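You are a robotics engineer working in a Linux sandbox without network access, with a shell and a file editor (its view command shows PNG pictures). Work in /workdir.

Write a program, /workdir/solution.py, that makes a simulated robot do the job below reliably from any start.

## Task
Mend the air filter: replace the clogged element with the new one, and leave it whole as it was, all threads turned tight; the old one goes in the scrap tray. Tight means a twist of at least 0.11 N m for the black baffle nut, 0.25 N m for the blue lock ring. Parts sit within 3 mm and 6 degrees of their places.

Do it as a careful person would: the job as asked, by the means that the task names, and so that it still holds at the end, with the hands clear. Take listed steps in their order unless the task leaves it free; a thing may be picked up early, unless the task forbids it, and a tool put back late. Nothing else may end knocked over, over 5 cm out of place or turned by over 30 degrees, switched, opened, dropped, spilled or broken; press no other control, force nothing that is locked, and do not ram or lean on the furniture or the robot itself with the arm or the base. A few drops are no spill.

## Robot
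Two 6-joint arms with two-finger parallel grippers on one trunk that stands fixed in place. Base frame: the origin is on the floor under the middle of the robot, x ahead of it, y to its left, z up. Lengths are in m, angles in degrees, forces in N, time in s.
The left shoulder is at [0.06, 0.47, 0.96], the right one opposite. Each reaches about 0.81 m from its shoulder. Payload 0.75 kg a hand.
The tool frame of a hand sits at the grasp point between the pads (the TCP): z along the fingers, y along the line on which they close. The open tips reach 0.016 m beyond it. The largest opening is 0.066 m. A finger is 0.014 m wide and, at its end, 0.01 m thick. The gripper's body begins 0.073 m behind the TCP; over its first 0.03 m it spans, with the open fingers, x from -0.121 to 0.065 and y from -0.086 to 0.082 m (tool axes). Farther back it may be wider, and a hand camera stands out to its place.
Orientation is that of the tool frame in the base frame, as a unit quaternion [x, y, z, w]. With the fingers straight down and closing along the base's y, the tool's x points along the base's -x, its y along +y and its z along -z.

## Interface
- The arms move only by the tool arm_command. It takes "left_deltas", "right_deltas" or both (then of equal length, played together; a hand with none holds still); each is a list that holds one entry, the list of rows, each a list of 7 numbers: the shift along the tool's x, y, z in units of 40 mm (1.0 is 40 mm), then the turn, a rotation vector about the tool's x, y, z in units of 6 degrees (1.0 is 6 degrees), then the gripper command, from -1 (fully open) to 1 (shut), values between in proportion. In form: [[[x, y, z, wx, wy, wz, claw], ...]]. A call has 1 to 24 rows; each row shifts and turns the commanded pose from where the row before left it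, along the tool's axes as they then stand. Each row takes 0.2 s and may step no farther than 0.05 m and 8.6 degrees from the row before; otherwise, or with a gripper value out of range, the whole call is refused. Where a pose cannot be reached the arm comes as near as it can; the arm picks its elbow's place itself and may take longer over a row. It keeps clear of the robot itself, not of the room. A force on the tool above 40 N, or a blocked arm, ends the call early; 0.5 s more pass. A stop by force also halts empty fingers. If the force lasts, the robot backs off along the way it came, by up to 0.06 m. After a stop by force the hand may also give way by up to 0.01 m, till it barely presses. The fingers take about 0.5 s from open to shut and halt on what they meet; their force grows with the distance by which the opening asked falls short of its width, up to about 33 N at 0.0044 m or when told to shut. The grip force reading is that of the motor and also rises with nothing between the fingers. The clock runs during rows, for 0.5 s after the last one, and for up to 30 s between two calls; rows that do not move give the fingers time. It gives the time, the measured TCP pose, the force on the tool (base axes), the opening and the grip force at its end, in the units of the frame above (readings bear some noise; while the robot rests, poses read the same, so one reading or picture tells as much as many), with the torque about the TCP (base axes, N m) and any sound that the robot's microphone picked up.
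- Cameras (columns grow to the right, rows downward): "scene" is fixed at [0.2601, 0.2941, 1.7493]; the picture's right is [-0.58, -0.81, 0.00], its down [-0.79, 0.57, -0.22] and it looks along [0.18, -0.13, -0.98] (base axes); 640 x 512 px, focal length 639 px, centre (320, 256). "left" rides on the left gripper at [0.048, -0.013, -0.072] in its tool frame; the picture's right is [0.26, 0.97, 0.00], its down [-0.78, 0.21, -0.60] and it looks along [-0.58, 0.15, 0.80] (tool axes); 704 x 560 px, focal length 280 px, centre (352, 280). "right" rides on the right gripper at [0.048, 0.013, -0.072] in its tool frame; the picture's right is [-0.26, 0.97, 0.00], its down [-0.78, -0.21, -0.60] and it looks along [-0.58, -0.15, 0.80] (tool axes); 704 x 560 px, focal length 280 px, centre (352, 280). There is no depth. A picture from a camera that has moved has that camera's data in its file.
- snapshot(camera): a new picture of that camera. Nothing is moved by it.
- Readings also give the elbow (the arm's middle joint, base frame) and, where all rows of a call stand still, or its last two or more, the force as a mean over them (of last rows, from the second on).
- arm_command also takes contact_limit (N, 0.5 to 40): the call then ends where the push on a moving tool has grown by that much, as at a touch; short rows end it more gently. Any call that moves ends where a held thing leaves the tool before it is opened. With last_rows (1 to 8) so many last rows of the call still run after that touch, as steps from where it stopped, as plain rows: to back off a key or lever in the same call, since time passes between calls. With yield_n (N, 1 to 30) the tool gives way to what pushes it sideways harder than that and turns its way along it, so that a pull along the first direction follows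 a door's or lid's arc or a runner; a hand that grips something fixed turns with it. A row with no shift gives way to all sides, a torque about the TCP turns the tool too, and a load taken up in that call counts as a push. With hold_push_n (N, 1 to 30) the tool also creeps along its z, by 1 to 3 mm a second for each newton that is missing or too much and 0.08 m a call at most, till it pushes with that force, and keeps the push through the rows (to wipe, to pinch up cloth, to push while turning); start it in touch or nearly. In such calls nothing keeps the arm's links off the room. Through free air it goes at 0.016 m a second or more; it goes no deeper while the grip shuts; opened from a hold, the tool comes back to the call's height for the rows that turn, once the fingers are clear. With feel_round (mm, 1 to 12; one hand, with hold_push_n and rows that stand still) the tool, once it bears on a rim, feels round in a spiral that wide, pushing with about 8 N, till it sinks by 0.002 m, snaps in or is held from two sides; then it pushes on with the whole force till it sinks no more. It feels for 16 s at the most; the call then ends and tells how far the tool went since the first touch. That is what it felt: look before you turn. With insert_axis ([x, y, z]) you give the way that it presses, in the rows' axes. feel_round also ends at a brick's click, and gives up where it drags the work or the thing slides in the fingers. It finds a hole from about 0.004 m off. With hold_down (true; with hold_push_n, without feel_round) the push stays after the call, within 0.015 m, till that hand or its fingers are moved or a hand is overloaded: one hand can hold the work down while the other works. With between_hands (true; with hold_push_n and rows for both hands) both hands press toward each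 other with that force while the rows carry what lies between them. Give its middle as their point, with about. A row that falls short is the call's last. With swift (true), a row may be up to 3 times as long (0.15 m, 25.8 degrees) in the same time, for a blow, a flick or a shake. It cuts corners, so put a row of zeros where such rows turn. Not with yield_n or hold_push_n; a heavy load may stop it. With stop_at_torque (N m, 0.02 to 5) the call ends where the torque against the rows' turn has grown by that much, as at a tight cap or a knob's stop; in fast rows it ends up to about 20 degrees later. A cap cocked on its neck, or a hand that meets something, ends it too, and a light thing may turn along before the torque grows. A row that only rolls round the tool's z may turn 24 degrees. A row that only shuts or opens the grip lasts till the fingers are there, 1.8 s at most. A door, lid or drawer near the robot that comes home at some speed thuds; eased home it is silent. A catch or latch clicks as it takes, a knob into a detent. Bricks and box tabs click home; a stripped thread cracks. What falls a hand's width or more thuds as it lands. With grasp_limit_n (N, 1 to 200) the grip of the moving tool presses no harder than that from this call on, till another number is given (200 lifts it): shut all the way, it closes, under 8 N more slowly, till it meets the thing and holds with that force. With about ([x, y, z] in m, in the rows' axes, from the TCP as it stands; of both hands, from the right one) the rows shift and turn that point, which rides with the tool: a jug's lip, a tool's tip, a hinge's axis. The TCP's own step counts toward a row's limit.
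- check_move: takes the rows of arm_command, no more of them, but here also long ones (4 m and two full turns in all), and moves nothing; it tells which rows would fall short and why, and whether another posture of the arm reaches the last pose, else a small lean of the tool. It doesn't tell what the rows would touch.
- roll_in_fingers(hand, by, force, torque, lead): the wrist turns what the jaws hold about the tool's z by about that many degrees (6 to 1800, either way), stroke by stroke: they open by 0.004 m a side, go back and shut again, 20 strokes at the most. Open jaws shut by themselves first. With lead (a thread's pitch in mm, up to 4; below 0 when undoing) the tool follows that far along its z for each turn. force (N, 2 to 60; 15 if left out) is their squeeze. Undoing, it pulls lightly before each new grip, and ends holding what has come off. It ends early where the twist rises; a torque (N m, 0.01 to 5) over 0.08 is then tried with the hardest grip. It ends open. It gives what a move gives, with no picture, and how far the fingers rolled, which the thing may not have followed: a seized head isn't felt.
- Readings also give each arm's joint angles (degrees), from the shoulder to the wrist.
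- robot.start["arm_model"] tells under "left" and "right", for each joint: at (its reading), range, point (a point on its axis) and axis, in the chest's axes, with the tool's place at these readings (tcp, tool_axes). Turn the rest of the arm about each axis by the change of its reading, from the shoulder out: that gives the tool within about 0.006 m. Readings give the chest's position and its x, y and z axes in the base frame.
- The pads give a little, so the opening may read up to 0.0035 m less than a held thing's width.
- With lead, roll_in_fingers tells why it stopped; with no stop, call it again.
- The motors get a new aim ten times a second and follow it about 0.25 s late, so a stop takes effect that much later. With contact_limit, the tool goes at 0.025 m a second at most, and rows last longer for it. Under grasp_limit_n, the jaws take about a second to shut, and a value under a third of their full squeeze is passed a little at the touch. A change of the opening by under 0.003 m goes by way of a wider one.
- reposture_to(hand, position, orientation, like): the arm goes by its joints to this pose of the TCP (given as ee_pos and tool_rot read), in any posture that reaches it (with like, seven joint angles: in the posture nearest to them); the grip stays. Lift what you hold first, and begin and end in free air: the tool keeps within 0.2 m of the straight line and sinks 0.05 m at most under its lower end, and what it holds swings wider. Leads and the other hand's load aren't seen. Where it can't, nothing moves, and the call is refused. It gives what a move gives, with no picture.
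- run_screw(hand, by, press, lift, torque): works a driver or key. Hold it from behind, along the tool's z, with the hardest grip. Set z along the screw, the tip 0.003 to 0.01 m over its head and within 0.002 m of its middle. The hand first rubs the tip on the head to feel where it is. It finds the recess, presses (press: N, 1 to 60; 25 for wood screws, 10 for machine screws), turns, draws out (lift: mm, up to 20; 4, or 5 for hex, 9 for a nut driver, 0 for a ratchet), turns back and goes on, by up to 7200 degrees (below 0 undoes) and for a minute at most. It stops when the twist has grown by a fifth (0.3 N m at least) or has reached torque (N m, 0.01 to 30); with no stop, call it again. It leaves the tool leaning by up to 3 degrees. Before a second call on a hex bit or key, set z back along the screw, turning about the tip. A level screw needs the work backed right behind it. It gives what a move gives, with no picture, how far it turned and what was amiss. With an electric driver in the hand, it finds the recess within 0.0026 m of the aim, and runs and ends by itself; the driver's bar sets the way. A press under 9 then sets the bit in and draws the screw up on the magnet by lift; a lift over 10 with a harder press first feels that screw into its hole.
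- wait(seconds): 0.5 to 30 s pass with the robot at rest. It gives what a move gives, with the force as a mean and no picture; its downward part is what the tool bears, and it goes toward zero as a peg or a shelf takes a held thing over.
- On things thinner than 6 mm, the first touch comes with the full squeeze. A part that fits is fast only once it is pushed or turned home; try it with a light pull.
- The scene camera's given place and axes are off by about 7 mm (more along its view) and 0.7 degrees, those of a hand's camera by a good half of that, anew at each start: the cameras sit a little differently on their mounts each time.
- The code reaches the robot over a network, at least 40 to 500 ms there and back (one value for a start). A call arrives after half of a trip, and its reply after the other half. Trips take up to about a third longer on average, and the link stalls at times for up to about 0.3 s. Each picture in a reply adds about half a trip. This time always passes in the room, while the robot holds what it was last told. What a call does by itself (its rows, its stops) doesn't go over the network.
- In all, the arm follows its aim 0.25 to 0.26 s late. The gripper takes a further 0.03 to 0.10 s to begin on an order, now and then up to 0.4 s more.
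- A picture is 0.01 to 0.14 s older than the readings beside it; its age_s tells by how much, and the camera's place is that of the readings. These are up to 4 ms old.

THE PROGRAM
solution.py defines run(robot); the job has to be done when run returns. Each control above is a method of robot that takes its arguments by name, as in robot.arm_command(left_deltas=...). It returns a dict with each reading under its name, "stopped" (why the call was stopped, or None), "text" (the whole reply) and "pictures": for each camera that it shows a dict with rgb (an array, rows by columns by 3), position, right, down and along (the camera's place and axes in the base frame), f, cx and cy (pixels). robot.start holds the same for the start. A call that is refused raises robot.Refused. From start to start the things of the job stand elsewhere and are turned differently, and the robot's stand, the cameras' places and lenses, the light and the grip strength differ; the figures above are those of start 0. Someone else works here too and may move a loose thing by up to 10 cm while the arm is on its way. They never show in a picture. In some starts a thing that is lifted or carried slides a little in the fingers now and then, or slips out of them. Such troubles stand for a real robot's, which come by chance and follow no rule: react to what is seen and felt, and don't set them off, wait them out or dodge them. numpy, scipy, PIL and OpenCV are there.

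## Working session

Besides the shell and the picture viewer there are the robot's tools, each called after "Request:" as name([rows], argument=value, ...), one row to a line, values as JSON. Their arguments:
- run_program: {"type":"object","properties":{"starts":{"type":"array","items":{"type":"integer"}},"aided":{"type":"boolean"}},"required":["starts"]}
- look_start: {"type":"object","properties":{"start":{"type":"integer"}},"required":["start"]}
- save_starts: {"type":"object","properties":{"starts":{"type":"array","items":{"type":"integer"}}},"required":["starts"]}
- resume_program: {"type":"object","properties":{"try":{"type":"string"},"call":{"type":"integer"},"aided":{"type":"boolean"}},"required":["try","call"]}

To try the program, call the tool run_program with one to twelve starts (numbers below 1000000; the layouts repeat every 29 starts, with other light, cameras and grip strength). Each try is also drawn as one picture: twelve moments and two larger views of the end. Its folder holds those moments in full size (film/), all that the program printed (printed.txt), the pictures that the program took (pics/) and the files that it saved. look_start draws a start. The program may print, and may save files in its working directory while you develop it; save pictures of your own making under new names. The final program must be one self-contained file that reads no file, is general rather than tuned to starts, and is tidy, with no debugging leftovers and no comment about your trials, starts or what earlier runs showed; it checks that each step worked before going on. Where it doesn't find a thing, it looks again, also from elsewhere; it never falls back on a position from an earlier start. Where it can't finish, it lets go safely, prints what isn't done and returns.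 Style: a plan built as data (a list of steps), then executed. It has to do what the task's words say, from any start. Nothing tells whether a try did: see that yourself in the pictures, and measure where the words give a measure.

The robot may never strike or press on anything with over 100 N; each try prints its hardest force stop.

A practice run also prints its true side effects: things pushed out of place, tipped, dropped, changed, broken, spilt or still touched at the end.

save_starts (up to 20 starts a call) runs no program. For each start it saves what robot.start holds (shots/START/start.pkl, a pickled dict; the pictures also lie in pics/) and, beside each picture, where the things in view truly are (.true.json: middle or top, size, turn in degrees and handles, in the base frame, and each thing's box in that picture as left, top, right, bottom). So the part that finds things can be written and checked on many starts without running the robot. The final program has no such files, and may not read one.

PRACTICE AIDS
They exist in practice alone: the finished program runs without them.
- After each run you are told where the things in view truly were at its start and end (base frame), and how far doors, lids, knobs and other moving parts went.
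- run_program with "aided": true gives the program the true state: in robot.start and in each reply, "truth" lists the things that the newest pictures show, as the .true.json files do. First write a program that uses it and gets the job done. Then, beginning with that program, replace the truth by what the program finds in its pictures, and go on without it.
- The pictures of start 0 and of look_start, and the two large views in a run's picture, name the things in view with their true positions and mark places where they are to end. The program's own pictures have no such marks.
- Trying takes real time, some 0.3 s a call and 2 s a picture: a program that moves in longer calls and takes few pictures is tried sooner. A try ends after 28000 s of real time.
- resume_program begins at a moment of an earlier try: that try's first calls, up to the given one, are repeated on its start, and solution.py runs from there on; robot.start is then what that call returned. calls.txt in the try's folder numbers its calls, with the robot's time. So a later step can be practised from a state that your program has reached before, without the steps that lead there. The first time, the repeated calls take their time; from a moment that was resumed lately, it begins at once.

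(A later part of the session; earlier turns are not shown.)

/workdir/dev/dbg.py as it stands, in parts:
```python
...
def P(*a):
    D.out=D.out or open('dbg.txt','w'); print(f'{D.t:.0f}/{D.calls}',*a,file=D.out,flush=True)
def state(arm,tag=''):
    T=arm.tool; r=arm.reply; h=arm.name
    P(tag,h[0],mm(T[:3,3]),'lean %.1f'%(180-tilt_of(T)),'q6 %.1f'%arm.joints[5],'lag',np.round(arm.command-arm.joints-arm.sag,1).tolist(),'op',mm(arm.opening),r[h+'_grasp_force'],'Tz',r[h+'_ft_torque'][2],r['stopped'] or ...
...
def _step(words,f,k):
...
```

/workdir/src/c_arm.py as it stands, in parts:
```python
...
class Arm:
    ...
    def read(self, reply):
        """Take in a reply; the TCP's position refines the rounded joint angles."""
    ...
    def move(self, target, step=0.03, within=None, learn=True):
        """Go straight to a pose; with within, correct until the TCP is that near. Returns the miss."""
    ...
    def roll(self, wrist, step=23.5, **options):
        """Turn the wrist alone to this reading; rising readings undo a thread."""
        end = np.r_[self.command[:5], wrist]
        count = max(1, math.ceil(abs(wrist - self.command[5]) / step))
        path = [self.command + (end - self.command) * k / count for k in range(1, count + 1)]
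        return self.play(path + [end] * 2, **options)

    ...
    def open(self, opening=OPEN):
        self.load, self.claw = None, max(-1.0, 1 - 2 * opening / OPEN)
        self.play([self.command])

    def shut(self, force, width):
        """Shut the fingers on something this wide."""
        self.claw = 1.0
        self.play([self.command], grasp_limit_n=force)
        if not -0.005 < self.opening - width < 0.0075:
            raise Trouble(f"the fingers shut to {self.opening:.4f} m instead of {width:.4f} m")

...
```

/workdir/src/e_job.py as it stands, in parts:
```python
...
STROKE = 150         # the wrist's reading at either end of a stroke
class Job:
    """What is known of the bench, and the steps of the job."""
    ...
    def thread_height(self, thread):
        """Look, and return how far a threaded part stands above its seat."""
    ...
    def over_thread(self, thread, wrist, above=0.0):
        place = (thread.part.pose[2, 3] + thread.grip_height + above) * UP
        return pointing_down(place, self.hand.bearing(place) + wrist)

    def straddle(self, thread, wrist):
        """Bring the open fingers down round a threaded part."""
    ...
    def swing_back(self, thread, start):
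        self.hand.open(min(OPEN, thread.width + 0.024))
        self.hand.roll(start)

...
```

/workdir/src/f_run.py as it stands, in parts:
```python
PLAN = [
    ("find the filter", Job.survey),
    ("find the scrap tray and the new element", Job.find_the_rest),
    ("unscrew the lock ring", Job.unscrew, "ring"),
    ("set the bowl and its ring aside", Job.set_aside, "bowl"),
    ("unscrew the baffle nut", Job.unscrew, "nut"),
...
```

```bash
cd /workdir; cat src/e_job.py src/f_run.py
```

```text
# ---------------------------------------------------------------- the job

PINCH = 0.008        # the pads bear this far beyond the TCP
STROKE = 150         # the wrist's reading at either end of a stroke


class Job:
    """What is known of the bench, and the steps of the job."""

    def __init__(self, robot):
        self.robot = robot
        self.arms = [Arm(robot, "left"), Arm(robot, "right")]
        self.hand = self.arms[0]
        self.parts = {
            "bowl": Part("bowl", "blue", RING + BOWL + DRAIN, bowl_model, bowl_model, 0.050, 0.0368, RING_SEAT, 100),
            "nut": Part("baffle nut", "black", NUT, nut_model, nut_model, 0.0225, 0.0215, 0.089, 103),
            "old": Part("clogged element", "brown", ELEMENT, element_model, close_element_model, 0.028, 0.0236, 0.059, 90),
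            "new": Part("new element", "white", ELEMENT, element_model, close_element_model, 0.028, 0.0236, 0.059, 90),
        }
        self.threads = {
            "ring": Thread("lock ring", self.parts["bowl"], ring_model, 0.0206, 0.0577, 0.002, 0.005, 10, 0.45),
            "nut": Thread("baffle nut", self.parts["nut"], nut_model, 0.0225, 0.0215, 0.001, 0.006, 10, 0.22),
        }
        for key in ("bowl", "nut", "old"):
            self.parts[key].pose = standing(self.parts[key].seat * UP)
        self.tray = None
        self.free = np.zeros(GRID.shape[:2], bool)       # where bare bench has been seen
        self.blocked = np.zeros(GRID.shape[:2], bool)

    # -------- seeing

    def on_axis(self):
        """The columns that stand on the filter's axis."""
        columns = [(0.016, 0.05, 0.06), (0.004, 0.06, 0.104)]
        for part in self.parts.values():
            if part.on_filter and all(arm.load is not part for arm in self.arms):
                columns += [(radius + 0.002, low + part.pose[2, 3], high + part.pose[2, 3] + 0.003)
                            for radius, low, high in part.columns]
        return columns

    def look(self, arm):
        """Take a picture, and bring the hold on a carried part, the arm's place and the map up to date."""
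        view = arm.look()
        if arm.load:
            self.measure_hold(arm, view)
            arm.mask(view, apply(arm.hold, arm.load.points))
        arm.placed = arm.place_by(view, base_model(self.on_axis()))
        if arm.calibrated:
            self.free |= from_above(view, "green", 0.0)[0] > 0.9
        return view

    def measure_hold(self, arm, view):
        """Find how a carried part sits in the fingers; it may have slid."""
        tool, part, fits = arm.tool, arm.load, []
        for slide in (0, -0.003, -0.006, -0.009, -0.012):
            guess = raised(tool @ arm.hold, slide)
            fits.append(Fit(view, part.close_model, guess, [0.003, 0.0006, 0.003, 0.008, 0.06, 1e-4], (8, 5, 3, 2)))
            if fits[0].support > 0.8:
                break
        best = max(fits, key=lambda fit: fit.support - 0.05 * (fit is not fits[0]))
        if best.support > 0.55:
            arm.hold = inv(tool) @ best.pose
        part.pose = tool @ arm.hold
        return best.support

    def sight(self, view, part):
        """Update a part's pose from a view: near where it was, else anywhere on the bench."""
        support, pose = 0.0, None
        if part.pose is not None:
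            support, pose = fit_part(view, part, part.pose)
        if support < (0.55 if part.on_filter else 0.8):
            support, pose = max((support, pose), search_part(view, part), key=lambda found: found[0])
            if support < 0.68:
                return False
        part.pose = pose
        return True

    def stations(self, near):
        """Poses from which to search the bench, those for a last known place first."""
        home = unit(sum(arm.shoulder for arm in self.arms) * (1, 1, 0))
        side = np.cross(UP, home)
        places = [0.06 * home + across * side for across in (0.0, -0.15, 0.15, -0.3, 0.3)]
        if near is not None:
            places.sort(key=lambda place: norm(place[:2] - near[:2]))
        for height, turns in ((0.2, (0, 100)), (0.17, (-100, 165))):
            for place in places:
                arm = min(self.arms, key=lambda arm: norm(place - arm.shoulder) - 0.1 * (arm is self.hand))
                reach = (place - arm.shoulder) * (1, 1, 0)
                point = place - unit(reach) * max(0.0, norm(reach) - 0.54)
                for turn in turns:
                    yield arm, pointing_down(point + height * UP, arm.bearing(point) + turn)

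    def hunt(self, name, near, found):
        """Look from one station after another until found(view) holds."""
        for arm, tool in self.stations(near):
            if not any(other.load for other in self.arms if other is not arm):
                self.travel(arm, tool)
                if found(self.look(arm)):
                    return
        raise Trouble(f"the {name} is nowhere to be seen")

    def locate(self, part):
        near = None if part.pose is None else part.pose[:3, 3]
        self.hunt(part.name, near, lambda view: self.sight(view, part))

    def sight_tray(self, view):
        middle = find_tray(view)
        if middle is not None:
            self.tray = middle
        return middle is not None

    # -------- room to move

    def things(self, without=None):
        """What stands on the bench, as columns (x, y, radius, top)."""
        things = [(0, 0, 0.043, 0.046), (0, 0, 0.026, 0.06), (0, -0.028, 0.066, 0.014), (0, 0.028, 0.066, 0.014),
                  (0, 0, 0.016, 0.105)]
        if self.tray is not None:
            things.append((*self.tray[:2], 0.075, 0.03))
        for part in self.parts.values():
            if part.pose is not None and part is not without and all(arm.load is not part for arm in self.arms):
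                points = apply(part.pose, part.points)
                middle = points[:, :2].mean(0)
                things.append((*middle, norm(points[:, :2] - middle, axis=1).max(), points[:, 2].max()))
        return np.array(things)

    def room(self):
        """For each cell, how far it lies within the bench that is bare or bears known things."""
        known = ndimage.binary_closing(self.free, iterations=2)
        for x, y, radius, _ in self.things():
            known |= norm(GRID[..., :2] - (x, y), axis=-1) < radius + 0.02
        known &= ~self.blocked
        return CELL * (ndimage.distance_transform_edt(known) - ndimage.distance_transform_edt(~known))

    def best_pose(self, arm, options, opening, part):
        """Of (cost, tool pose, ...) the one in reach that keeps the hand clearest of everything but part."""
        things, room, shape, rated = self.things(part), self.room(), hand_points(opening), []
        for cost, tool, *rest in options:
            points = apply(tool, shape)
            if points[:, 2].min() > 0.0005:
                aside = norm(points[:, None, :2] - things[:, :2], axis=2) - things[:, 2]
                gap = np.maximum(aside, points[:, 2:] - things[:, 3]).min()
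                cells = ((points[:, :2] - GRID[0, 0, :2]) / CELL).T
                overhang = np.clip(0.015 - ndimage.map_coordinates(room, cells, order=1, mode="nearest"), 0, None)
                wrist = abs(wrap(yaw_of(tool) - arm.bearing(tool[:3, 3])))
                cost += 400 * max(0.0, 0.018 - gap) + 30 * overhang.max() + 30 * overhang.mean() + wrist / 300
                rated.append((cost, tool, *rest))
        for option in sorted(rated, key=lambda option: option[0]):
            if arm.solve(option[1]) is not None and arm.solve(raised(option[1], 0.04)) is not None:
                return option
        return None

    def free_spot(self, part, takers):
        """A place on the bare bench, near the filter, where these arms can set a part down and take it up."""
        places, things = GRID[..., :2], self.things(part)
        aside = norm(places[..., None, :] - things[:, :2], axis=-1) - things[:, 2]
        score = (2 * np.minimum(np.minimum(self.room(), aside.min(-1)), part.radius + 0.02)
                 + 0.6 * np.minimum(self.room(), 0.09) + 0.6 * np.minimum(aside[..., things[:, 3] > 0.07].min(-1), 0.11)
                 + 0.5 * np.minimum(aside.min(-1), 0.06) - 0.15 * norm(places, axis=-1))
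        for arm in takers:
            reach = norm(places - arm.shoulder[:2], axis=-1)
            score -= 3 * np.clip(0.28 - reach, 0, None) + 3 * np.clip(reach - 0.555, 0, None)
        return GRID.reshape(-1, 3)[score.argmax()]

    # -------- moving

    def rest(self, arm):
        """Take a hand up and back, away from the work."""
        middle = sum(other.shoulder for other in self.arms) / 2
        across = unit(arm.shoulder - middle)
        ahead = unit(-middle - across * (-middle @ across) - UP * -middle[2])
        place = arm.shoulder + 0.3 * ahead - 0.06 * across + 0.06 * UP
        if norm(arm.tool[:3, 3] - place) > 0.05:
            self.rise(arm, arm.tool)
            arm.move(pointing_down(place, arm.bearing(place)))

    def safe_height(self, arm, tool):
        """The TCP's height at which the hand and its load pass over everything."""
        points = hand_points(OPEN)
        if arm.load:
            points = np.r_[points, apply(arm.hold, arm.load.points)]
        return self.things()[:, 3].max() + 0.022 - min((points @ pose[2, :3]).min() for pose in (tool, arm.tool))

    def rise(self, arm, toward):
        lack = self.safe_height(arm, toward) - arm.tool[2, 3]
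        if lack > 0.008:
            arm.move(arm.in_reach(raised(arm.tool, lack)), step=0.015)

    def travel(self, arm, tool):
        """Go over everything to a pose, or to the place above it if it lies lower."""
        for other in self.arms:
            if other is not arm:
                self.rest(other)
        self.rise(arm, tool)
        arm.move(arm.in_reach(raised(tool, max(0.0, self.safe_height(arm, tool) - tool[2, 3]))))

    def press(self, arm, tool, depth):
        """Go down to a pose and, if nothing is met, up to depth beyond it. Returns whether it met something."""
        for extra in np.arange(0.004, depth + 0.0041, 0.003):
            if arm.move(raised(tool, -extra), step=0.003, learn=False)[2] < -0.003:
                return True
        return False

    def withdraw(self, arm, part):
        """Let go and draw the fingers back along themselves until they are clear of the part."""
        arm.ease()
        arm.open(min(OPEN, part.width + 0.024))
        arm.move(arm.in_reach(arm.tool @ frame(origin=-(part.height - part.grip_height + 0.035) * UP)), step=0.01)

    # -------- taking up and setting down

    def grasps(self, part, leans):
        """The ways to take a part as it stands or lies: (cost, tool pose)."""
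        middle = apply(part.pose, (part.grip_height - PINCH) * UP)
        axis, tilt = part.pose[:3, 2], tilt_of(part.pose)
        if tilt < 45:
            ways = [(yaw, lean, abs(lean) / 15) for yaw in range(0, 360, 15) for lean in leans]
        elif tilt > 135:
            ways = [(yaw, lean, 0.0) for yaw in range(0, 360, 15) for lean in (-46, 30)]
            middle = apply(part.pose, 0.55 * part.height * UP) + 0.003 * UP
        else:
            heading = math.degrees(math.atan2(axis[1], axis[0]))
            ways = [(heading + turn, sign * lean, (46 - lean) / 15) for turn, sign in ((0, 1), (180, -1))
                    for lean in (15, 30, 38, 46)]
            middle = apply(part.pose, min(0.6 * part.height, 0.04) * UP) + 0.002 * UP
        return [(cost, pointing_down(middle, yaw) @ frame(turned((0, lean, 0))) @ frame(origin=-PINCH * UP))
                for yaw, lean, cost in ways]

    def plan_grasp(self, arm, part, leans):
        option = self.best_pose(arm, self.grasps(part, leans), min(OPEN, part.width + 0.024), part)
        return None if option is None else option[1]

    def pick(self, arm, part, tool):
        """Take a part up with the planned grasp. Returns False if it is no longer as the plan had it."""
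        planned = part.pose
        self.travel(arm, tool)
        arm.open(OPEN)
        clear = part.height - part.grip_height + TIP + 0.012
        for back in (clear, 0.0, 0.0):
            if not self.sight(self.look(arm), part):
                self.locate(part)
                return False
            shift = apply(part.pose, 0.5 * part.height * UP) - apply(planned, 0.5 * part.height * UP)
            if norm(shift) > 0.015 or part.pose[:3, 2] @ planned[:3, 2] < 0.96:
                return False
            aim = frame(origin=shift) @ tool @ frame(origin=-back * UP)
            if back:
                arm.open(min(OPEN, part.width + 0.024))
                arm.move(arm.in_reach(aim), step=0.015)
            elif norm(aim[:3, 3] - arm.tool[:3, 3]) > 0.0012:
                arm.move(aim, step=0.01, within=0.0008)
        arm.shut(20, part.width)
        hold = inv(arm.tool) @ part.pose
        hold[1, 3], axis = 0.0, unit(hold[:3, 2] * (1, 0, 1))
        hold[:3, :3] = np.c_[np.cross((0, -1, 0), axis), (0, -1, 0), axis]
        arm.load, arm.hold = part, hold
        lift = 0.11 - part.pose[2, 3] if part.on_filter else 0.03
        arm.move(arm.in_reach(raised(arm.tool, max(lift, 0.01))), step=0.005)
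        self.look(arm)
        return True

    def set_down(self, arm, choose_spot, floor=0.0):
        """Stand the carried part on the bench, or as nearly upright as the hand can turn it."""
        part = arm.load
        for _ in range(4):
            spot = choose_spot()
            option = self.plan_place(arm, spot + floor * UP)
            self.travel(arm, option[1])
            view = self.look(arm)
            green, seen = from_above(view, "green", 0.0)
            near = norm(GRID - spot, axis=-1) < part.radius + 0.008
            taken = near & seen & (green < 0.5)
            if floor or taken.sum() < 8:
                break
            self.blocked |= taken
        for height in (0.02, 0.0):
            tool = self.plan_place(arm, spot + floor * UP, option[2:])[1]
            if height:
                arm.move(raised(tool, height), step=0.015)
                self.look(arm)
            else:
                self.press(arm, tool, 0.009)
        part.pose = arm.tool @ arm.hold
        self.withdraw(arm, part)

    def plan_place(self, arm, spot, way=None):
        """(cost, tool pose, yaw, tilt) for resting the carried part at a spot."""
        part, options = arm.load, []
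        slant = math.degrees(math.atan2(arm.hold[0, 2], -arm.hold[2, 2]))
        tilts = [0] if abs(slant) < 30 else [-np.sign(slant) * tilt for tilt in range(0, 121, 5)]
        for yaw, tilt in [way] if way else ((yaw, tilt) for yaw in range(0, 360, 15) for tilt in tilts):
            tool = standing(spot, yaw) @ part.resting(tilt) @ inv(arm.hold)
            options.append((abs(tilt) / 10, tool, yaw, tilt))
        option = options[0] if way else self.best_pose(arm, options, part.width + 0.024, part)
        if option is None:
            raise Trouble(f"the {arm.name} hand cannot set the {part.name} down")
        return option

    def fetch(self, part):
        """Get a part into the working hand, upright and gripped from straight above."""
        for _ in range(8):
            if self.hand.load is part:
                return
            if part.pose is None:
                self.locate(part)
            tool = self.plan_grasp(self.hand, part, [0]) if tilt_of(part.pose) < 45 else None
            if tool is not None:
                self.pick(self.hand, part, tool)
                continue
            for arm in sorted(self.arms, key=lambda arm: norm(arm.shoulder - part.pose[:3, 3]) - 0.05 * (arm is self.hand)):
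                tool = self.plan_grasp(arm, part, [0, -15, -30, -45, 15, 30])
                if tool is not None:
                    if self.pick(arm, part, tool):
                        self.set_down(arm, lambda: self.free_spot(part, {arm, self.hand}))
                        self.confirm(arm, part)
                    break
            else:
                raise Trouble(f"neither hand can reach the {part.name}")
        raise Trouble(f"the {part.name} could not be taken up")

    def confirm(self, arm, part):
        """See where a part has come to rest."""
        if not self.sight(self.look(arm), part):
            self.locate(part)

    # -------- threads

    def thread_height(self, thread):
        """Look, and return how far a threaded part stands above its seat."""
        part, view = thread.part, self.look(self.hand)
        fits = [Fit(view, thread.model, standing((0, 0, part.pose[2, 3] + shift)), [4e-4, 4e-4, 0.003, 0.004, 0.004, 1e-4])
                for shift in (-0.002, 0, 0.002)]
        fit = max(fits, key=lambda fit: fit.count)
        if fit.support < 0.55:
            raise Trouble(f"the {thread.name} is not seen on its thread")
        part.pose = standing(fit.pose[2, 3] * UP)
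        return fit.pose[2, 3] - part.seat

    def over_thread(self, thread, wrist, above=0.0):
        place = (thread.part.pose[2, 3] + thread.grip_height + above) * UP
        return pointing_down(place, self.hand.bearing(place) + wrist)

    def straddle(self, thread, wrist):
        """Bring the open fingers down round a threaded part."""
        arm = self.hand
        self.travel(arm, self.over_thread(thread, wrist))
        arm.open(OPEN)
        for above in (0.03, 0.012):
            self.look(arm)
            arm.move(self.over_thread(thread, wrist, above), step=0.01, within=0.0015)

    def stroke(self, thread, start, force, **options):
        """Grip, turn the wrist to the other end of its range and keep hold. False if it stopped on torque."""
        arm = self.hand
        arm.move(self.over_thread(thread, start), step=0.005, within=0.0008)
        arm.shut(force, thread.width)
        return arm.roll(-start, **options)

    def swing_back(self, thread, start):
        self.hand.open(min(OPEN, thread.width + 0.024))
        self.hand.roll(start)

    # -------- the steps

    def survey(self):
        levels = BENCH_HEIGHTS
        support, pose = max((find_filter(View(picture), levels) for picture in self.robot.start["pictures"].values()),
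                            key=lambda found: found[0])
        if support < 0.6:
            raise Trouble("the filter is nowhere to be seen")
        for arm in self.arms:
            arm.state[6:] = *pose[:3, 3], yaw_of(pose)
        self.hand = min(self.arms, key=lambda arm: norm(arm.shoulder))
        for arm in sorted(self.arms, key=lambda arm: arm is self.hand):
            self.calibrate(arm)

    def calibrate(self, arm):
        """Learn where the camera sits on the hand and where the hand is against the filter's plate."""
        toward = unit(arm.shoulder * (1, 1, 0))
        place = toward * max(0.02, norm(arm.shoulder[:2]) - 0.5) + 0.2 * UP
        good, mounted = 0, False
        for turn in (0, 60, -60, 30, -30, 110, -110) if arm is self.hand else (0, 40, -40, 20, -20, 0):
            self.travel(arm, pointing_down(place, arm.bearing(place) + turn))
            mounted = mounted or arm.find_mount()
            if mounted and not arm.calibrated:
                view = arm.look()
                support, pose = find_filter(view, (-0.02, 0.0, 0.02))
                arm.calibrated = support > 0.6 and arm.place_by(view, base_model(self.on_axis()), pose)
            if arm.calibrated:
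                view = self.look(arm)
                good += arm.placed
                self.sight_tray(view)
                if good > 1 or self.parts["new"].pose is None:
                    self.sight(view, self.parts["new"])
            if good == 3:
                return
        if not good:
            raise Trouble(f"the {arm.name} hand's camera does not make out the filter's plate")

    def find_the_rest(self):
        if self.tray is None:
            self.hunt("scrap tray", None, self.sight_tray)
        if self.parts["new"].pose is None:
            self.locate(self.parts["new"])

    def unscrew(self, key):
        thread = self.threads[key]
        self.straddle(thread, -STROKE)
        heights = [self.thread_height(thread)]
        for _ in range(16):
            self.stroke(thread, -STROKE, 20 if heights[-1] > 0.001 else 200)
            self.swing_back(thread, -STROKE)
            heights.append(self.thread_height(thread))
            if len(heights) > 2 and heights[-1] > 0.7 * thread.length and heights[-1] - heights[-3] < 0.7 * thread.pitch:
                return
        raise Trouble(f"the {thread.name} does not come off its thread")

    def set_aside(self, key):
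        part = self.parts[key]
        self.fetch(part)
        self.set_down(self.hand, lambda: self.free_spot(part, [self.hand]))
        self.confirm(self.hand, part)
        if part.on_filter:
            raise Trouble(f"the {part.name} is still on the filter")

    def scrap(self, key):
        part, arm = self.parts[key], self.hand
        self.fetch(part)
        self.travel(arm, self.plan_place(arm, self.tray)[1])
        if not self.sight_tray(self.look(arm)):
            self.hunt("scrap tray", self.tray, self.sight_tray)
        self.set_down(arm, lambda: self.tray, floor=0.004)

    def mount(self, key):
        part, arm = self.parts[key], self.hand
        self.fetch(part)
        rest = part.seat + {"nut": 0.006}.get(key, 0.0)

        def at(height):
            spin = turn_of((pointing_down((0, 0, 0), arm.bearing((0, 0))) @ arm.hold)[:3, :3])[2]
            return standing(height * UP, spin) @ inv(arm.hold)

        self.travel(arm, at(0.112))
        for height in (0.112, 0.108 if key == "nut" else 0.09, *([] if key == "nut" else [rest + 0.014])):
            self.look(arm)
            arm.move(at(height), step=0.006, within=0.0007)
        self.look(arm)
        arm.move(at(height), within=0.0007)
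        self.press(arm, at(rest), 0.003)
        part.pose = arm.tool @ arm.hold
        self.withdraw(arm, part)
        self.confirm(arm, part)

    def screw_tight(self, key):
        pass

PLAN = [
    ("find the filter", Job.survey),
    ("find the scrap tray and the new element", Job.find_the_rest),
    ("unscrew the lock ring", Job.unscrew, "ring"),
    ("set the bowl and its ring aside", Job.set_aside, "bowl"),
    ("unscrew the baffle nut", Job.unscrew, "nut"),
    ("set the baffle nut aside", Job.set_aside, "nut"),
    ("put the clogged element in the scrap tray", Job.scrap, "old"),
    ("put the new element on the filter", Job.mount, "new"),
    ("put the baffle nut on the stud", Job.mount, "nut"),
    ("turn the baffle nut tight", Job.screw_tight, "nut"),
    ("put the bowl and its ring back", Job.mount, "bowl"),
    ("turn the lock ring tight", Job.screw_tight, "ring"),
]


def run(robot):
    job = Job(robot)
    for words, step, *arguments in PLAN:
        step(job, *arguments)
```

```bash
cd /workdir; cat dev/dbg.py dev/mk.sh dev/x1.py dev/lib.py dev/show.py dev/mont.py
```

```text
import pickle, time, os
np.set_printoptions(precision=2, suppress=True, linewidth=170)
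def mm(v): return np.round(np.asarray(v)*1000,1).tolist()
class D: job=None; calls=0; F=None; log=[]; truth={}; t=0; out=None; step=''
def P(*a):
    D.out=D.out or open('dbg.txt','w'); print(f'{D.t:.0f}/{D.calls}',*a,file=D.out,flush=True)
def state(arm,tag=''):
    T=arm.tool; r=arm.reply; h=arm.name
    P(tag,h[0],mm(T[:3,3]),'lean %.1f'%(180-tilt_of(T)),'q6 %.1f'%arm.joints[5],'lag',np.round(arm.command-arm.joints-arm.sag,1).tolist(),'op',mm(arm.opening),r[h+'_grasp_force'],'Tz',r[h+'_ft_torque'][2],r['stopped'] or '')
NAMES={'bowl':'blue lock ring','baffle nut':'black baffle nut','clogged element':'clogged element','new element':'new element'}
def tstr(part):
    t=D.truth.get(NAMES[part.name])
    if not t or D.F is None: return ''
    return f" TRUE {np.round((np.array(t['centre'][:2])-D.F)*1000).tolist()} foot {(t['foot_top_z'][0]-.74)*1000:.0f} tilt {t['tilt']} yaw {t['yaw']}"
def pstr(p): return 'None' if p is None else f'{mm(p[:3,3])} tilt {tilt_of(p):.1f}'
class Spy:
    def __init__(s,robot): s.r=robot; s.start=robot.start; s.Refused=robot.Refused; s.see(robot.start)
    def see(s,r):
        D.t=r.get('time',D.t)
        if r.get('truth'):
            D.truth={t['name']:t for t in r['truth']}
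            if D.F is None and 'yellow swirl ring' in D.truth: D.F=np.array(D.truth['yellow swirl ring']['centre'][:2])
        for l in r['text'].split('\n'):
            if not l.startswith(('left_','right_','chest','time')) and 'stopped' not in l and l.strip() and 'truth' not in l and 'picture' not in l: P('   text:',l[:150])
        return r
    def __getattr__(s,n):
        def call(**k):
            D.calls+=1; return s.see(getattr(s.r,n)(**k))
        return call
def hook(cls,name,after):
    f=getattr(cls,name)
    def g(self,*a,**k):
        try: r=f(self,*a,**k)
        except Trouble as e:
            if not getattr(e,'told',0): P('TROUBLE in',name,e); e.told=1
            raise
        after(self,r,*a,**k); return r
    g.__name__=name; setattr(cls,name,g); return g
def _look(job,v,arm):
    D.log.append(dict(tag=f'{D.t:.0f} {D.step[:22]}',pose=v.pose.copy(),tool=arm.tool,mount=arm.mount,opening=arm.opening,f=v.f,centre=v.centre,blind=np.packbits(v.blind),hand=arm.name,rgb=cv2.imencode('.jpg',v.rgb,[1,96])[1].tobytes(),hold=arm.hold if arm.load else None))
    if arm.placed and norm(arm.jump)>.002: P(f'  #{len(D.log)-1} jump',mm(arm.jump),'%.2f'%arm.fit.support,arm.fit.count)
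hook(Job,'look',_look)
hook(Job,'measure_hold',lambda job,r,arm,v:P(f'  #{len(D.log)} hold',mm(arm.hold[:3,3]),'%.1f'%math.degrees(math.atan2(arm.hold[0,2],-arm.hold[2,2])),'s %.2f'%r,'at',pstr(arm.load.pose),tstr(arm.load)))
hook(Job,'sight',lambda job,r,v,part:P(f'  #{len(D.log)-1} sight',part.name,r,pstr(part.pose),tstr(part)))
hook(Job,'sight_tray',lambda job,r,v:P(f'  #{len(D.log)-1} tray',r,job.tray))
hook(Job,'thread_height',lambda job,r,t:P(f'  #{len(D.log)-1} height',mm(r),tstr(t.part)))
hook(Job,'press',lambda job,r,arm,tool,d:state(arm,f'  press {r} aim {mm(tool[:3,3])}'))
hook(Job,'pick',lambda job,r,arm,part,tool:P(' pick',part.name,arm.name,r,mm(tool[:3,3]),'yaw %.0f lean %.0f'%(yaw_of(tool),180-tilt_of(tool))))
hook(Job,'free_spot',lambda job,r,*a:P('  spot',mm(r)))
hook(Arm,'shut',lambda arm,r,*a:state(arm,f'  shut n{arm.tries}'))
hook(Arm,'move',lambda *a,**k:None)
hook(Arm,'find_mount',lambda arm,r:P('  mount',arm.name,r,mm(arm.mount[:3,3])))
def _step(words,f,k):
    def g(job,*a):
        D.job=job; D.step=words
        for arm in job.arms: arm.robot=None
        rb=job.robot; job.robot=None
        pickle.dump(dict(job={n:v for n,v in job.__dict__.items() if n in('tray','free','blocked')},hand=job.arms.index(job.hand),parts={n:p.pose for n,p in job.parts.items()},
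            arms=[{n:v for n,v in arm.__dict__.items() if n not in('robot','fit','load','reply')} for arm in job.arms],F=D.F,calls=D.calls),open(f'step{k}.pkl','wb'))
        job.robot=rb
        for arm in job.arms: arm.robot=rb
        P('STEP',k,words,'real %.0f'%(time.time()-D.t0))
        return getattr(job,f.__name__)(*a)
    return g
PLAN[:]=[(w,_step(w,f,k),*a) for k,(w,f,*a) in enumerate(PLAN)]
RESUME=None
_run=run; _init=Job.__init__
def _resumed(job,robot):
    if RESUME:
        st=pickle.load(open(f'/workdir/runs/{RESUME[0]}/step{RESUME[1]}.pkl','rb')); now=robot.start
        robot.start=pickle.load(open(f'/workdir/runs/{RESUME[0]}/start.pkl','rb')); _init(job,robot)
        job.__dict__.update(st['job']); job.hand=job.arms[st['hand']]; D.F=st['F']; D.calls=st['calls']
        for n,p in st['parts'].items(): job.parts[n].pose=p
        for arm,a in zip(job.arms,st['arms']): arm.__dict__.update(a); arm.reply=now
    else: _init(job,robot)
    pickle.dump(robot.start,open('start.pkl','wb'))
Job.__init__=_resumed
def run(robot):
    D.t0=time.time()
    if RESUME: del PLAN[:RESUME[1]]
    try: _run(Spy(robot))
    finally:
        pickle.dump(D.log,open('log.pkl','wb')); P('END real %.0f'%(time.time()-D.t0))
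#!/bin/bash
cd /workdir; cat src/[a-y]_*.py dev/dbg.py "$1" > solution.py; python3 -c "import ast;ast.parse(open('/workdir/solution.py').read())"

del PLAN[9:]
import glob,pickle,json,sys,time
src=''.join(open(f).read() for f in sorted(glob.glob('/workdir/src/[a-y]_*.py')))
exec(compile(src,'src','exec'))
np.set_printoptions(precision=2,suppress=True,linewidth=170)
def mm(v): return np.round(np.asarray(v)*1000,1).tolist()
def logview(l):
    rgb=l["rgb"]
    if isinstance(rgb,bytes): rgb=cv2.imdecode(np.frombuffer(rgb,np.uint8),1)
    P=l['pose']; v=View(dict(rgb=rgb,f=l['f'],cx=l['centre'][0],cy=l['centre'][1],right=P[:3,0],down=P[:3,1],along=P[:3,2],position=P[:3,3]))
    v.blind=np.unpackbits(l['blind']).reshape(v.blind.shape).astype(bool); return v
def truths(s):
    T={}
    for f in glob.glob(f'/workdir/shots/{s}/**/*.true.json',recursive=True):
        d=json.load(open(f)); d=d if isinstance(d,list) else d.get('things',d)
        for t in d: T[t['name']]=t
    return T
def start(s): return pickle.load(open(f'/workdir/shots/{s}/start.pkl','rb'))
def draw(v,model,pose,scale=3,size=70,col=(0,0,255),im=None):
    rel=inv(v.pose)@pose; c=v.project(apply(pose,[0,0,.01])); x0,y0=(c-size).astype(int)
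    if im is None: im=cv2.warpAffine(v.rgb[:,:,::-1],np.array([[scale,0,-x0*scale+(scale-1)/2],[0,scale,-y0*scale+(scale-1)/2]],float),(2*size*scale,2*size*scale),flags=cv2.INTER_CUBIC)
    for ch,o in model(inv(rel)[:3,3]):
        for p in outline_in(v,rel,o)[0]: cv2.circle(im,tuple(((p-(x0,y0))*scale-.5).round().astype(int).tolist()),1,col,-1)
    return im
def sheet(ims,cols,path='/tmp/m.png'):
    ims=list(ims)
    while len(ims)%cols: ims.append(ims[0]*0)
    cv2.imwrite(path,np.vstack([np.hstack(ims[i:i+cols]) for i in range(0,len(ims),cols)]))
import pickle,sys,cv2,numpy as np
# show.py log cols scale crop(x0,y0,x1,y1|-) idx...
L=pickle.load(open(sys.argv[1],'rb')); cols=int(sys.argv[2]); sc=float(sys.argv[3]); c=sys.argv[4]
if len(sys.argv)==5:
    print([(i,l['tag']) for i,l in enumerate(L)]); sys.exit()
ims=[]
for i in map(int,sys.argv[5:]):
    im=L[i]['rgb']
    if isinstance(im,bytes): im=cv2.imdecode(np.frombuffer(im,np.uint8),1)
    im=im[:,:,::-1]
    if c!='-': x0,y0,x1,y1=map(int,c.split(',')); im=im[y0:y1,x0:x1]
    im=cv2.resize(im,None,fx=sc,fy=sc,interpolation=cv2.INTER_CUBIC if sc>1 else cv2.INTER_AREA).copy()
    cv2.putText(im,f"{i} {L[i]['tag']}",(4,16),0,.5,(0,0,255),1); ims.append(im)
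while len(ims)%cols: ims.append(ims[0]*0)
cv2.imwrite('/tmp/m.png',np.vstack([np.hstack(ims[i:i+cols]) for i in range(0,len(ims),cols)]))
import sys,cv2,numpy as np
def mont(files,out,cols=3,scale=1.0):
    ims=[cv2.imread(f) if isinstance(f,str) else f for f in files]
    h=max(i.shape[0] for i in ims); w=max(i.shape[1] for i in ims)
    rows=(len(ims)+cols-1)//cols
    M=np.zeros((rows*h,cols*w,3),np.uint8)
    for k,i in enumerate(ims): M[(k//cols)*h:(k//cols)*h+i.shape[0],(k%cols)*w:(k%cols)*w+i.shape[1]]=i
    if scale!=1: M=cv2.resize(M,None,fx=scale,fy=scale,interpolation=cv2.INTER_AREA if scale<1 else cv2.INTER_CUBIC)
    cv2.imwrite(out,M)
if __name__=='__main__':
    mont(sys.argv[4:],sys.argv[1],int(sys.argv[2]),float(sys.argv[3]))
```

```bash
cd /workdir; grep -v "text:" runs/014_start15/dbg.txt | sed -n '/STEP 3/,$p' | cut -c1-190; ls runs/014_start15; cat runs/014_start15/printed.txt | head
```

```text
125/56 STEP 3 set the bowl and its ring aside real 164
135/60   #14 sight bowl True [0.0, -0.3, 50.1] tilt 0.6  TRUE [0.0, 0.0] foot 54 tilt 0 yaw -30.0
139/63   #15 sight bowl True [-0.0, -0.2, 50.1] tilt 0.8  TRUE [0.0, 0.0] foot 54 tilt 0 yaw -30.0
143/65   #16 sight bowl True [0.0, -0.0, 52.4] tilt 0.3  TRUE [0.0, 0.0] foot 54 tilt 0 yaw -30.0
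146/66   shut n0 l [-0.1, 0.4, 103.5] lean 0.2 q6 6.0 lag [0.0, 0.1, 0.2, -0.0, -0.4, -0.0] op 36.6 16.7 Tz 0.0 
150/68   #17 hold [-1.1, 0.6, 55.5] -0.3 s 0.61 at [0.8, 0.0, 104.6] tilt 0.5  TRUE [0.0, 0.0] foot 107 tilt 0 yaw -30.0
150/68  pick bowl left True [0.0, 0.0, 102.9] yaw -45 lean 0
150/68   spot [-80.0, 112.0, 0.0]
156/71   #18 hold [-1.4, 0.5, 55.2] 1.8 s 0.78 at [-79.4, 110.1, 133.7] tilt 3.0  TRUE [-86.0, 107.0] foot 136 tilt 1 yaw -75.0
159/73   #19 hold [-0.9, 0.4, 53.6] 0.8 s 0.81 at [-79.1, 113.9, 20.7] tilt 1.4  TRUE [-85.0, 109.0] foot 20 tilt 2 yaw -75.0
165/75   press True aim [-80.1, 112.1, 53.6] l [-78.6, 112.0, 49.9] lean 0.6 q6 -39.7 lag [-0.1, 0.5, -0.1, 0.1, -0.0, -0.0] op 36.6 16.1 Tz -0.05 
171/79   #20 jump [-4.5, -5.2, -0.7] 0.85 116
171/79   #20 sight bowl True [-83.4, 107.0, -0.5] tilt 0.8  TRUE [-85.0, 108.0] foot 0 tilt 0 yaw -76.0
171/79 STEP 4 unscrew the baffle nut real 238
179/83   #21 jump [1.2, 3.6, 1.3] 0.99 232
184/87   #23 height 0.7  TRUE [0.0, 0.0] foot 89 tilt 0 yaw -90.0
193/92   shut n3 l [-0.0, -0.1, 112.3] lean 0.1 q6 -147.7 lag [-0.0, 0.0, 0.0, -0.1, -0.0, -0.0] op 21.1 27.6 Tz 0.01 
202/96   #24 height 1.4  TRUE [0.0, 0.0] foot 90 tilt 0 yaw -153.0
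208/99   shut n1 l [0.5, 0.0, 114.3] lean 0.1 q6 -147.8 lag [-0.0, 0.0, 0.1, -0.0, -0.1, 0.1] op 22.0 15.7 Tz 0.0 
218/103   #25 height 2.2  TRUE [0.0, 0.0] foot 91 tilt 0 yaw 142.0
222/105   shut n0 l [0.6, -0.4, 112.5] lean 0.1 q6 -147.8 lag [-0.0, -0.1, 0.0, -0.1, 0.2, 0.1] op 22.2 15.9 Tz -0.01 
231/109   #26 height 3.0  TRUE [0.0, 0.0] foot 91 tilt 0 yaw 78.0
241/114   shut n3 l [1.0, -0.3, 115.2] lean 0.2 q6 -147.6 lag [-0.0, -0.0, 0.1, 0.0, 0.1, -0.0] op 22.1 16.2 Tz -0.01 
250/118   #27 height 3.8  TRUE [0.0, 0.0] foot 92 tilt 0 yaw 15.0
264/125   shut n5 l [1.3, -0.6, 116.5] lean 0.3 q6 -147.9 lag [-0.0, 0.0, 0.2, -0.0, 0.0, 0.2] op 21.4 15.4 Tz -0.02 
273/129   #28 height 4.8  TRUE [0.0, 0.0] foot 93 tilt 0 yaw -47.0
277/131   shut n0 l [0.5, -0.0, 115.0] lean 0.1 q6 -147.6 lag [-0.0, -0.1, -0.1, 0.0, 0.3, -0.1] op 21.7 15.1 Tz 0.01 
286/135   #29 height 5.4  TRUE [0.0, 0.0] foot 94 tilt 0 yaw -111.0
294/139   shut n2 l [0.3, 0.1, 116.5] lean 0.1 q6 -147.5 lag [-0.0, 0.0, -0.1, -0.0, 0.2, -0.1] op 22.0 15.6 Tz 0.02 
303/143   #30 height 6.5  TRUE [0.0, 0.0] foot 95 tilt 0 yaw -176.0
309/146   shut n1 l [-0.1, 0.2, 118.4] lean 0.2 q6 -147.8 lag [0.0, -0.0, 0.1, 0.1, -0.2, 0.1] op 22.2 15.8 Tz 0.02 
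318/150   #31 height 6.7  TRUE [0.0, 0.0] foot 95 tilt 0 yaw 121.0
322/152   shut n0 l [0.2, -0.4, 119.2] lean 0.1 q6 -147.8 lag [-0.0, 0.0, 0.1, -0.0, -0.1, 0.1] op 21.4 16.3 Tz -0.01 
331/156   #32 height 6.9  TRUE [0.0, 0.0] foot 95 tilt 0 yaw 59.0
331/156 STEP 5 set the baffle nut aside real 442
341/160   #33 sight baffle nut True [-0.2, -0.4, 94.9] tilt 0.3  TRUE [0.0, 0.0] foot 95 tilt 0 yaw 59.0
345/163   #34 sight baffle nut True [-0.2, -0.2, 94.9] tilt 0.7  TRUE [0.0, 0.0] foot 95 tilt 0 yaw 59.0
348/165   #35 sight baffle nut True [-0.1, -0.2, 94.8] tilt 1.0  TRUE [0.0, 0.0] foot 95 tilt 0 yaw 59.0
350/166   shut n0 l [-0.2, -0.0, 118.8] lean 0.3 q6 5.9 lag [-0.0, -0.1, 0.5, 0.0, -0.5, 0.1] op 21.5 16.2 Tz 0.0 
353/168   #36 hold [-0.7, -0.1, 22.3] -0.9 s 0.85 at [-0.2, 0.1, 111.8] tilt 1.0  TRUE [-1.0, 1.0] foot 113 tilt 0 yaw 60.0
353/168  pick baffle nut left True [0.0, 0.0, 118.4] yaw -45 lean 0
353/168   spot [-88.0, -92.0, 0.0]
359/171   #37 hold [-0.9, 0.0, 22.6] -0.4 s 0.97 at [-89.3, -90.9, 124.9] tilt 0.7  TRUE [-88.0, -93.0] foot 125 tilt 1 yaw 120.0
363/173   #38 hold [-0.6, -0.1, 22.0] -0.1 s 1.00 at [-86.4, -90.9, 19.4] tilt 0.5  TRUE [-85.0, -93.0] foot 19 tilt 1 yaw 120.0
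363/173   #38 jump [1.1, -1.7, 0.9] 0.99 105
367/174   press True aim [-88.6, -92.1, 22.0] l [-86.7, -92.5, 23.3] lean 0.4 q6 79.5 lag [-0.1, 0.5, 0.0, 0.2, -0.2, -0.2] op 21.5 16.5 Tz 0.01 
371/178   #39 sight baffle nut True [-86.5, -93.3, 2.8] tilt 0.4  TRUE [-86.0, -93.0] foot 0 tilt 0 yaw 120.0
371/178 STEP 6 put the clogged element in the scrap tray real 492
380/182   #40 sight clogged element True [0.9, -0.6, 56.8] tilt 0.2  TRUE [0.0, 0.0] foot 59 tilt 0 yaw -90.0
384/185   #41 sight clogged element True [0.8, -0.5, 57.8] tilt 0.2  TRUE [0.0, 0.0] foot 59 tilt 0 yaw -90.0
387/187   #42 sight clogged element True [0.7, -0.4, 58.6] tilt 0.3  TRUE [0.0, 0.0] foot 59 tilt 0 yaw -90.0
390/188   shut n0 l [1.8, -1.7, 85.7] lean 0.2 q6 6.1 lag [0.0, -0.1, 0.2, -0.0, 0.1, -0.0] op 23.6 16.4 Tz 0.03 
394/190   #43 hold [0.2, 0.2, 27.4] 0.6 s 0.95 at [2.4, -2.0, 110.5] tilt 1.2  TRUE [1.0, -1.0] foot 111 tilt 0 yaw -90.0
394/190  pick clogged element left True [0.0, 0.0, 87.0] yaw -45 lean 0
400/193   #44 hold [0.3, 0.3, 27.7] -0.2 s 0.77 at [-65.7, 236.2, 135.2] tilt 1.3  TRUE [-67.0, 236.0] foot 139 tilt 1 yaw -135.0
400/193   #44 jump [0.2, -4.5, 0.2] 0.89 108
400/193   #44 tray True [-0.07  0.24  0.  ]
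403/195   #45 hold [0.3, 0.2, 27.6] 0.2 s 0.97 at [-65.9, 237.7, 127.6] tilt 0.6  TRUE [-68.0, 241.0] foot 131 tilt 1 yaw -90.0
407/197   #46 hold [0.3, 0.2, 27.3] 0.5 s 0.93 at [-66.5, 238.6, 25.1] tilt 0.4  TRUE [-69.0, 242.0] foot 28 tilt 0 yaw -90.0
413/199   press True aim [-66.4, 237.9, 31.3] l [-64.4, 237.5, 28.9] lean 0.1 q6 -14.2 lag [-0.1, 0.8, 0.1, 0.0, -0.4, 0.0] op 23.6 16.5 Tz 0.05 
417/202 STEP 7 put the new element on the filter real 556
426/206   #47 jump [-0.8, 4.0, 0.1] 0.94 117
426/206   #47 sight new element True [38.9, 170.3, 7.4] tilt 1.1  TRUE [38.0, 172.0] foot 0 tilt 0 yaw 78.0
431/209   #48 sight new element True [38.7, 171.0, 3.2] tilt 1.3  TRUE [38.0, 172.0] foot 0 tilt 0 yaw 78.0
436/212   #49 sight new element True [37.7, 170.7, 0.9] tilt 0.9  TRUE [38.0, 172.0] foot 0 tilt 0 yaw 78.0
446/217   shut n3 l [38.6, 170.9, 29.1] lean 0.2 q6 -147.3 lag [-0.0, 0.0, 0.0, -0.0, 0.1, -0.2] op 23.5 16.3 Tz 0.04 
449/219   #50 hold [-0.6, 0.3, 29.5] -1.5 s 0.70 at [39.9, 169.2, 29.7] tilt 2.0  TRUE [40.0, 171.0] foot 31 tilt 0 yaw 77.0
449/219  pick new element left True [35.2, 161.6, 35.7] yaw 180 lean 0
458/222   #51 hold [-0.7, 0.2, 29.2] 0.0 s 0.74 at [-2.0, 0.5, 125.1] tilt 1.0  TRUE [-2.0, 1.0] foot 125 tilt 1 yaw -151.0
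466/227   #52 hold [-0.5, 0.1, 29.4] -0.3 s 0.83 at [-0.4, -0.1, 111.3] tilt 0.5  TRUE [-1.0, 0.0] foot 112 tilt 0 yaw -151.0
474/232   #53 hold [-0.5, 0.0, 29.4] -0.5 s 0.76 at [-0.4, -0.0, 89.5] tilt 0.2  TRUE [-1.0, 0.0] foot 89 tilt 1 yaw -151.0
483/237   #54 hold [-0.5, 0.1, 29.3] -0.5 s 0.74 at [0.2, 0.6, 72.4] tilt 0.1  TRUE [-1.0, 1.0] foot 73 tilt 1 yaw -151.0
488/239   press True aim [-0.7, 0.3, 88.3] l [-0.4, 0.5, 88.0] lean 0.7 q6 3.6 lag [-0.1, 0.4, 0.1, -0.0, -0.3, 0.1] op 23.5 16.0 Tz -0.04 
493/243   #55 sight new element True [0.4, 0.2, 60.0] tilt 0.2  TRUE [0.0, 0.0] foot 59 tilt 0 yaw -151.0
493/243 STEP 8 put the baffle nut on the stud real 648
500/247   #56 sight baffle nut True [-85.3, -92.4, 2.5] tilt 0.3  TRUE [-86.0, -93.0] foot 0 tilt 0 yaw 120.0
505/250   #57 sight baffle nut True [-86.1, -93.1, 2.1] tilt 0.5  TRUE [-86.0, -93.0] foot 0 tilt 0 yaw 120.0
513/255   #58 sight baffle nut True [-86.3, -93.3, 1.9] tilt 0.7  TRUE [-86.0, -93.0] foot 0 tilt 0 yaw 120.0
516/256   shut n3 l [-86.1, -93.3, 25.3] lean 0.1 q6 79.4 lag [-0.0, -0.1, 0.3, 0.1, -0.3, -0.1] op 21.2 16.1 Tz 0.01 
519/258   #59 hold [-0.5, -0.1, 24.1] -0.5 s 0.98 at [-84.9, -94.3, 31.8] tilt 0.6  TRUE [-85.0, -94.0] foot 31 tilt 0 yaw 121.0
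519/258  pick baffle nut left True [-86.6, -93.2, 25.3] yaw 15 lean 0
526/261   #60 hold [-0.8, -0.0, 24.6] -0.8 s 0.95 at [-1.8, -2.0, 127.5] tilt 0.1  TRUE [-3.0, -1.0] foot 128 tilt 1 yaw 58.0
530/264   #61 hold [-0.7, -0.0, 24.5] -1.0 s 0.88 at [-0.6, -0.2, 112.0] tilt 0.2  TRUE [-1.0, 0.0] foot 113 tilt 1 yaw 58.0
532/266   #62 hold [-0.7, -0.0, 24.4] -0.9 s 0.92 at [0.3, 0.5, 108.8] tilt 0.1  TRUE [0.0, 0.0] foot 109 tilt 1 yaw 58.0
540/269   press True aim [-0.7, 0.8, 119.4] l [-0.4, 0.6, 118.4] lean 1.2 q6 3.0 lag [-0.0, 0.5, 0.2, -0.1, -0.5, 0.2] op 21.2 15.7 Tz 0.04 
544/273   #63 sight baffle nut True [0.5, 0.1, 93.9] tilt 0.3  TRUE [0.0, 0.0] foot 95 tilt 0 yaw 58.0
544/273 END real 705
calls.txt
dbg.txt
film
film.png
log.pkl
pics
printed.txt
solution.py
start.pkl
step0.pkl
step1.pkl
step2.pkl
step3.pkl
step4.pkl
step5.pkl
step6.pkl
step7.pkl
step8.pkl
```

View /workdir/start0/pics/000_scene.png

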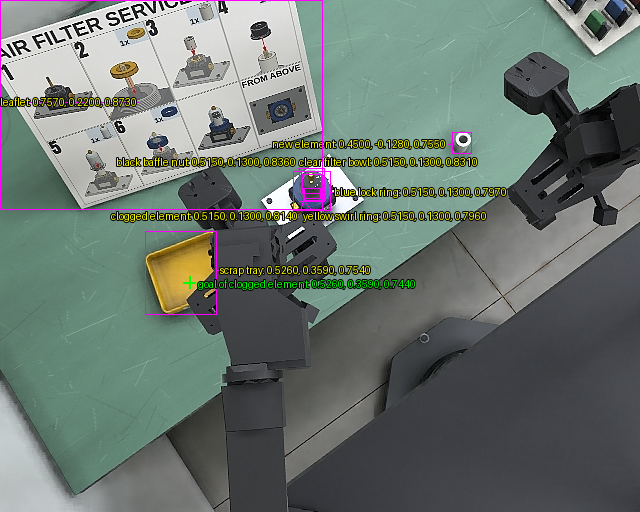

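```bash
cd /workdir; grep "text:" runs/014_start15/dbg.txt | sed 's/^[0-9/]* *//' | sed 's/[0-9.-]\+/N/g' | sort | uniq -c | sort -rn | head; 
python3 - <<'E'
s=open('dev/dbg.py').read()
s=s.replace("and 'picture' not in l: P(","and 'picture' not in l and 'taken' not in l and 'joints allow' not in l: P(")
s=s.replace("""PLAN[:]=[(w,_step(w,f,k),*a) for k,(w,f,*a) in enumerate(PLAN)]
RESUME=None""","""RESUME=None""")
s=s.replace("""    if RESUME: del PLAN[:RESUME[1]]""","""    def nothing(job): pass
    Job.nothing=nothing
    PLAN.append(('end',nothing))
    PLAN[:]=[(w,_step(w,f,k),*a) for k,(w,f,*a) in enumerate(PLAN)]
    if RESUME: del PLAN[:RESUME[1]]""")
open('dev/dbg.py','w').write(s)
E
cat > dev/x2.py <<'E'

RESUME=('014_start15',8)
def exp_nut(job,key):
    thread=job.threads[key]; arm=job.hand
    job.straddle(thread,STROKE)
    job.thread_height(thread)
    for k in range(10):
        arm.move(job.over_thread(thread, STROKE,-0.001), step=0.005, within=0.0008)
        arm.shut(10, thread.width)
        done=arm.roll(-STROKE,stop_at_torque=0.1)
        state(arm,'  rolled')
        if not done: P(arm.reply['text'][:600]); break
        job.swing_back(thread,STROKE)
        job.thread_height(thread)
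Job.exp_nut=exp_nut
PLAN[9:]=[('exp',exp_nut,'nut')]
E
dev/mk.sh dev/x2.py; sed -n 240,246p runs/014_start15/calls.txt | cut -c1-150
```

```text
    201 text: left joints allow a turn about the tool's z of: [N, N]
     68 text: taken
      4 text: right joints allow a turn about the tool's z of: [N, N]
240 489.1 s arm_command
241 490.3 s arm_command
242 492.8 s arm_command
243 493.0 s snapshot
244 495.4 s arm_command
245 498.8 s arm_command
246 500.0 s arm_command
```

Request:
resume_program(try="014_start15", call=243, aided=true)

```text
start 15: the program ran to its end; ended at 687 s after 98 calls; force stops 0; side effects: filter baffle is still touched; picture: runs/015_start15/film.png
truly, at the start (base frame, m): yellow swirl ring middle [0.415, 0.08, 0.796], turned -90.0 degrees; new element middle [0.453, 0.252, 0.755], turned 78.0 degrees; clear filter bowl middle [0.415, 0.08, 0.831], turned -90.0 degrees; black baffle nut middle [0.415, 0.08, 0.836], turned -90.0 degrees; blue lock ring middle [0.415, 0.08, 0.797], turned -90.0 degrees; clogged element middle [0.415, 0.08, 0.814], turned -90.0 degrees; filter scrap top [0.345, 0.321, 0.744], turned -118.0 degrees; leaflet middle [0.647, 0.088, 0.873], turned -82.0 degrees; scrap tray middle [0.345, 0.321, 0.754], turned -118.0 degrees
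truly, at the end (base frame, m): yellow swirl ring middle [0.415, 0.08, 0.796], turned -90.0 degrees; new element middle [0.415, 0.08, 0.814], turned -151.0 degrees; clear filter bowl middle [0.331, 0.186, 0.779], turned -135.0 degrees; black baffle nut middle [0.415, 0.08, 0.836], turned 37.0 degrees; blue lock ring middle [0.331, 0.187, 0.748], turned -76.0 degrees; clogged element middle [0.349, 0.322, 0.759], turned -90.0 degrees; filter scrap top [0.345, 0.321, 0.744], turned -118.0 degrees; leaflet middle [0.647, 0.088, 0.873], turned -82.0 degrees; green abrasive flap middle [0.381, -0.494, 0.766], turned 0.0 degrees; scrap tray middle [0.345, 0.321, 0.754], turned -118.0 degrees; blue abrasive flap middle [0.445, -0.494, 0.766], turned 0.0 degrees; blue abrasive flap middle [0.381, -0.54, 0.766], turned 0.0 degrees; red abrasive flap middle [0.445, -0.54, 0.766], turned 0.0 degrees; red abrasive flap middle [0.509, -0.494, 0.766], turned 0.0 degrees; red abrasive flap middle [0.381, -0.586, 0.766], turned 0.0 degrees; cream flap holder middle [0.445, -0.54, 0.747], turned -90.0 degrees
```

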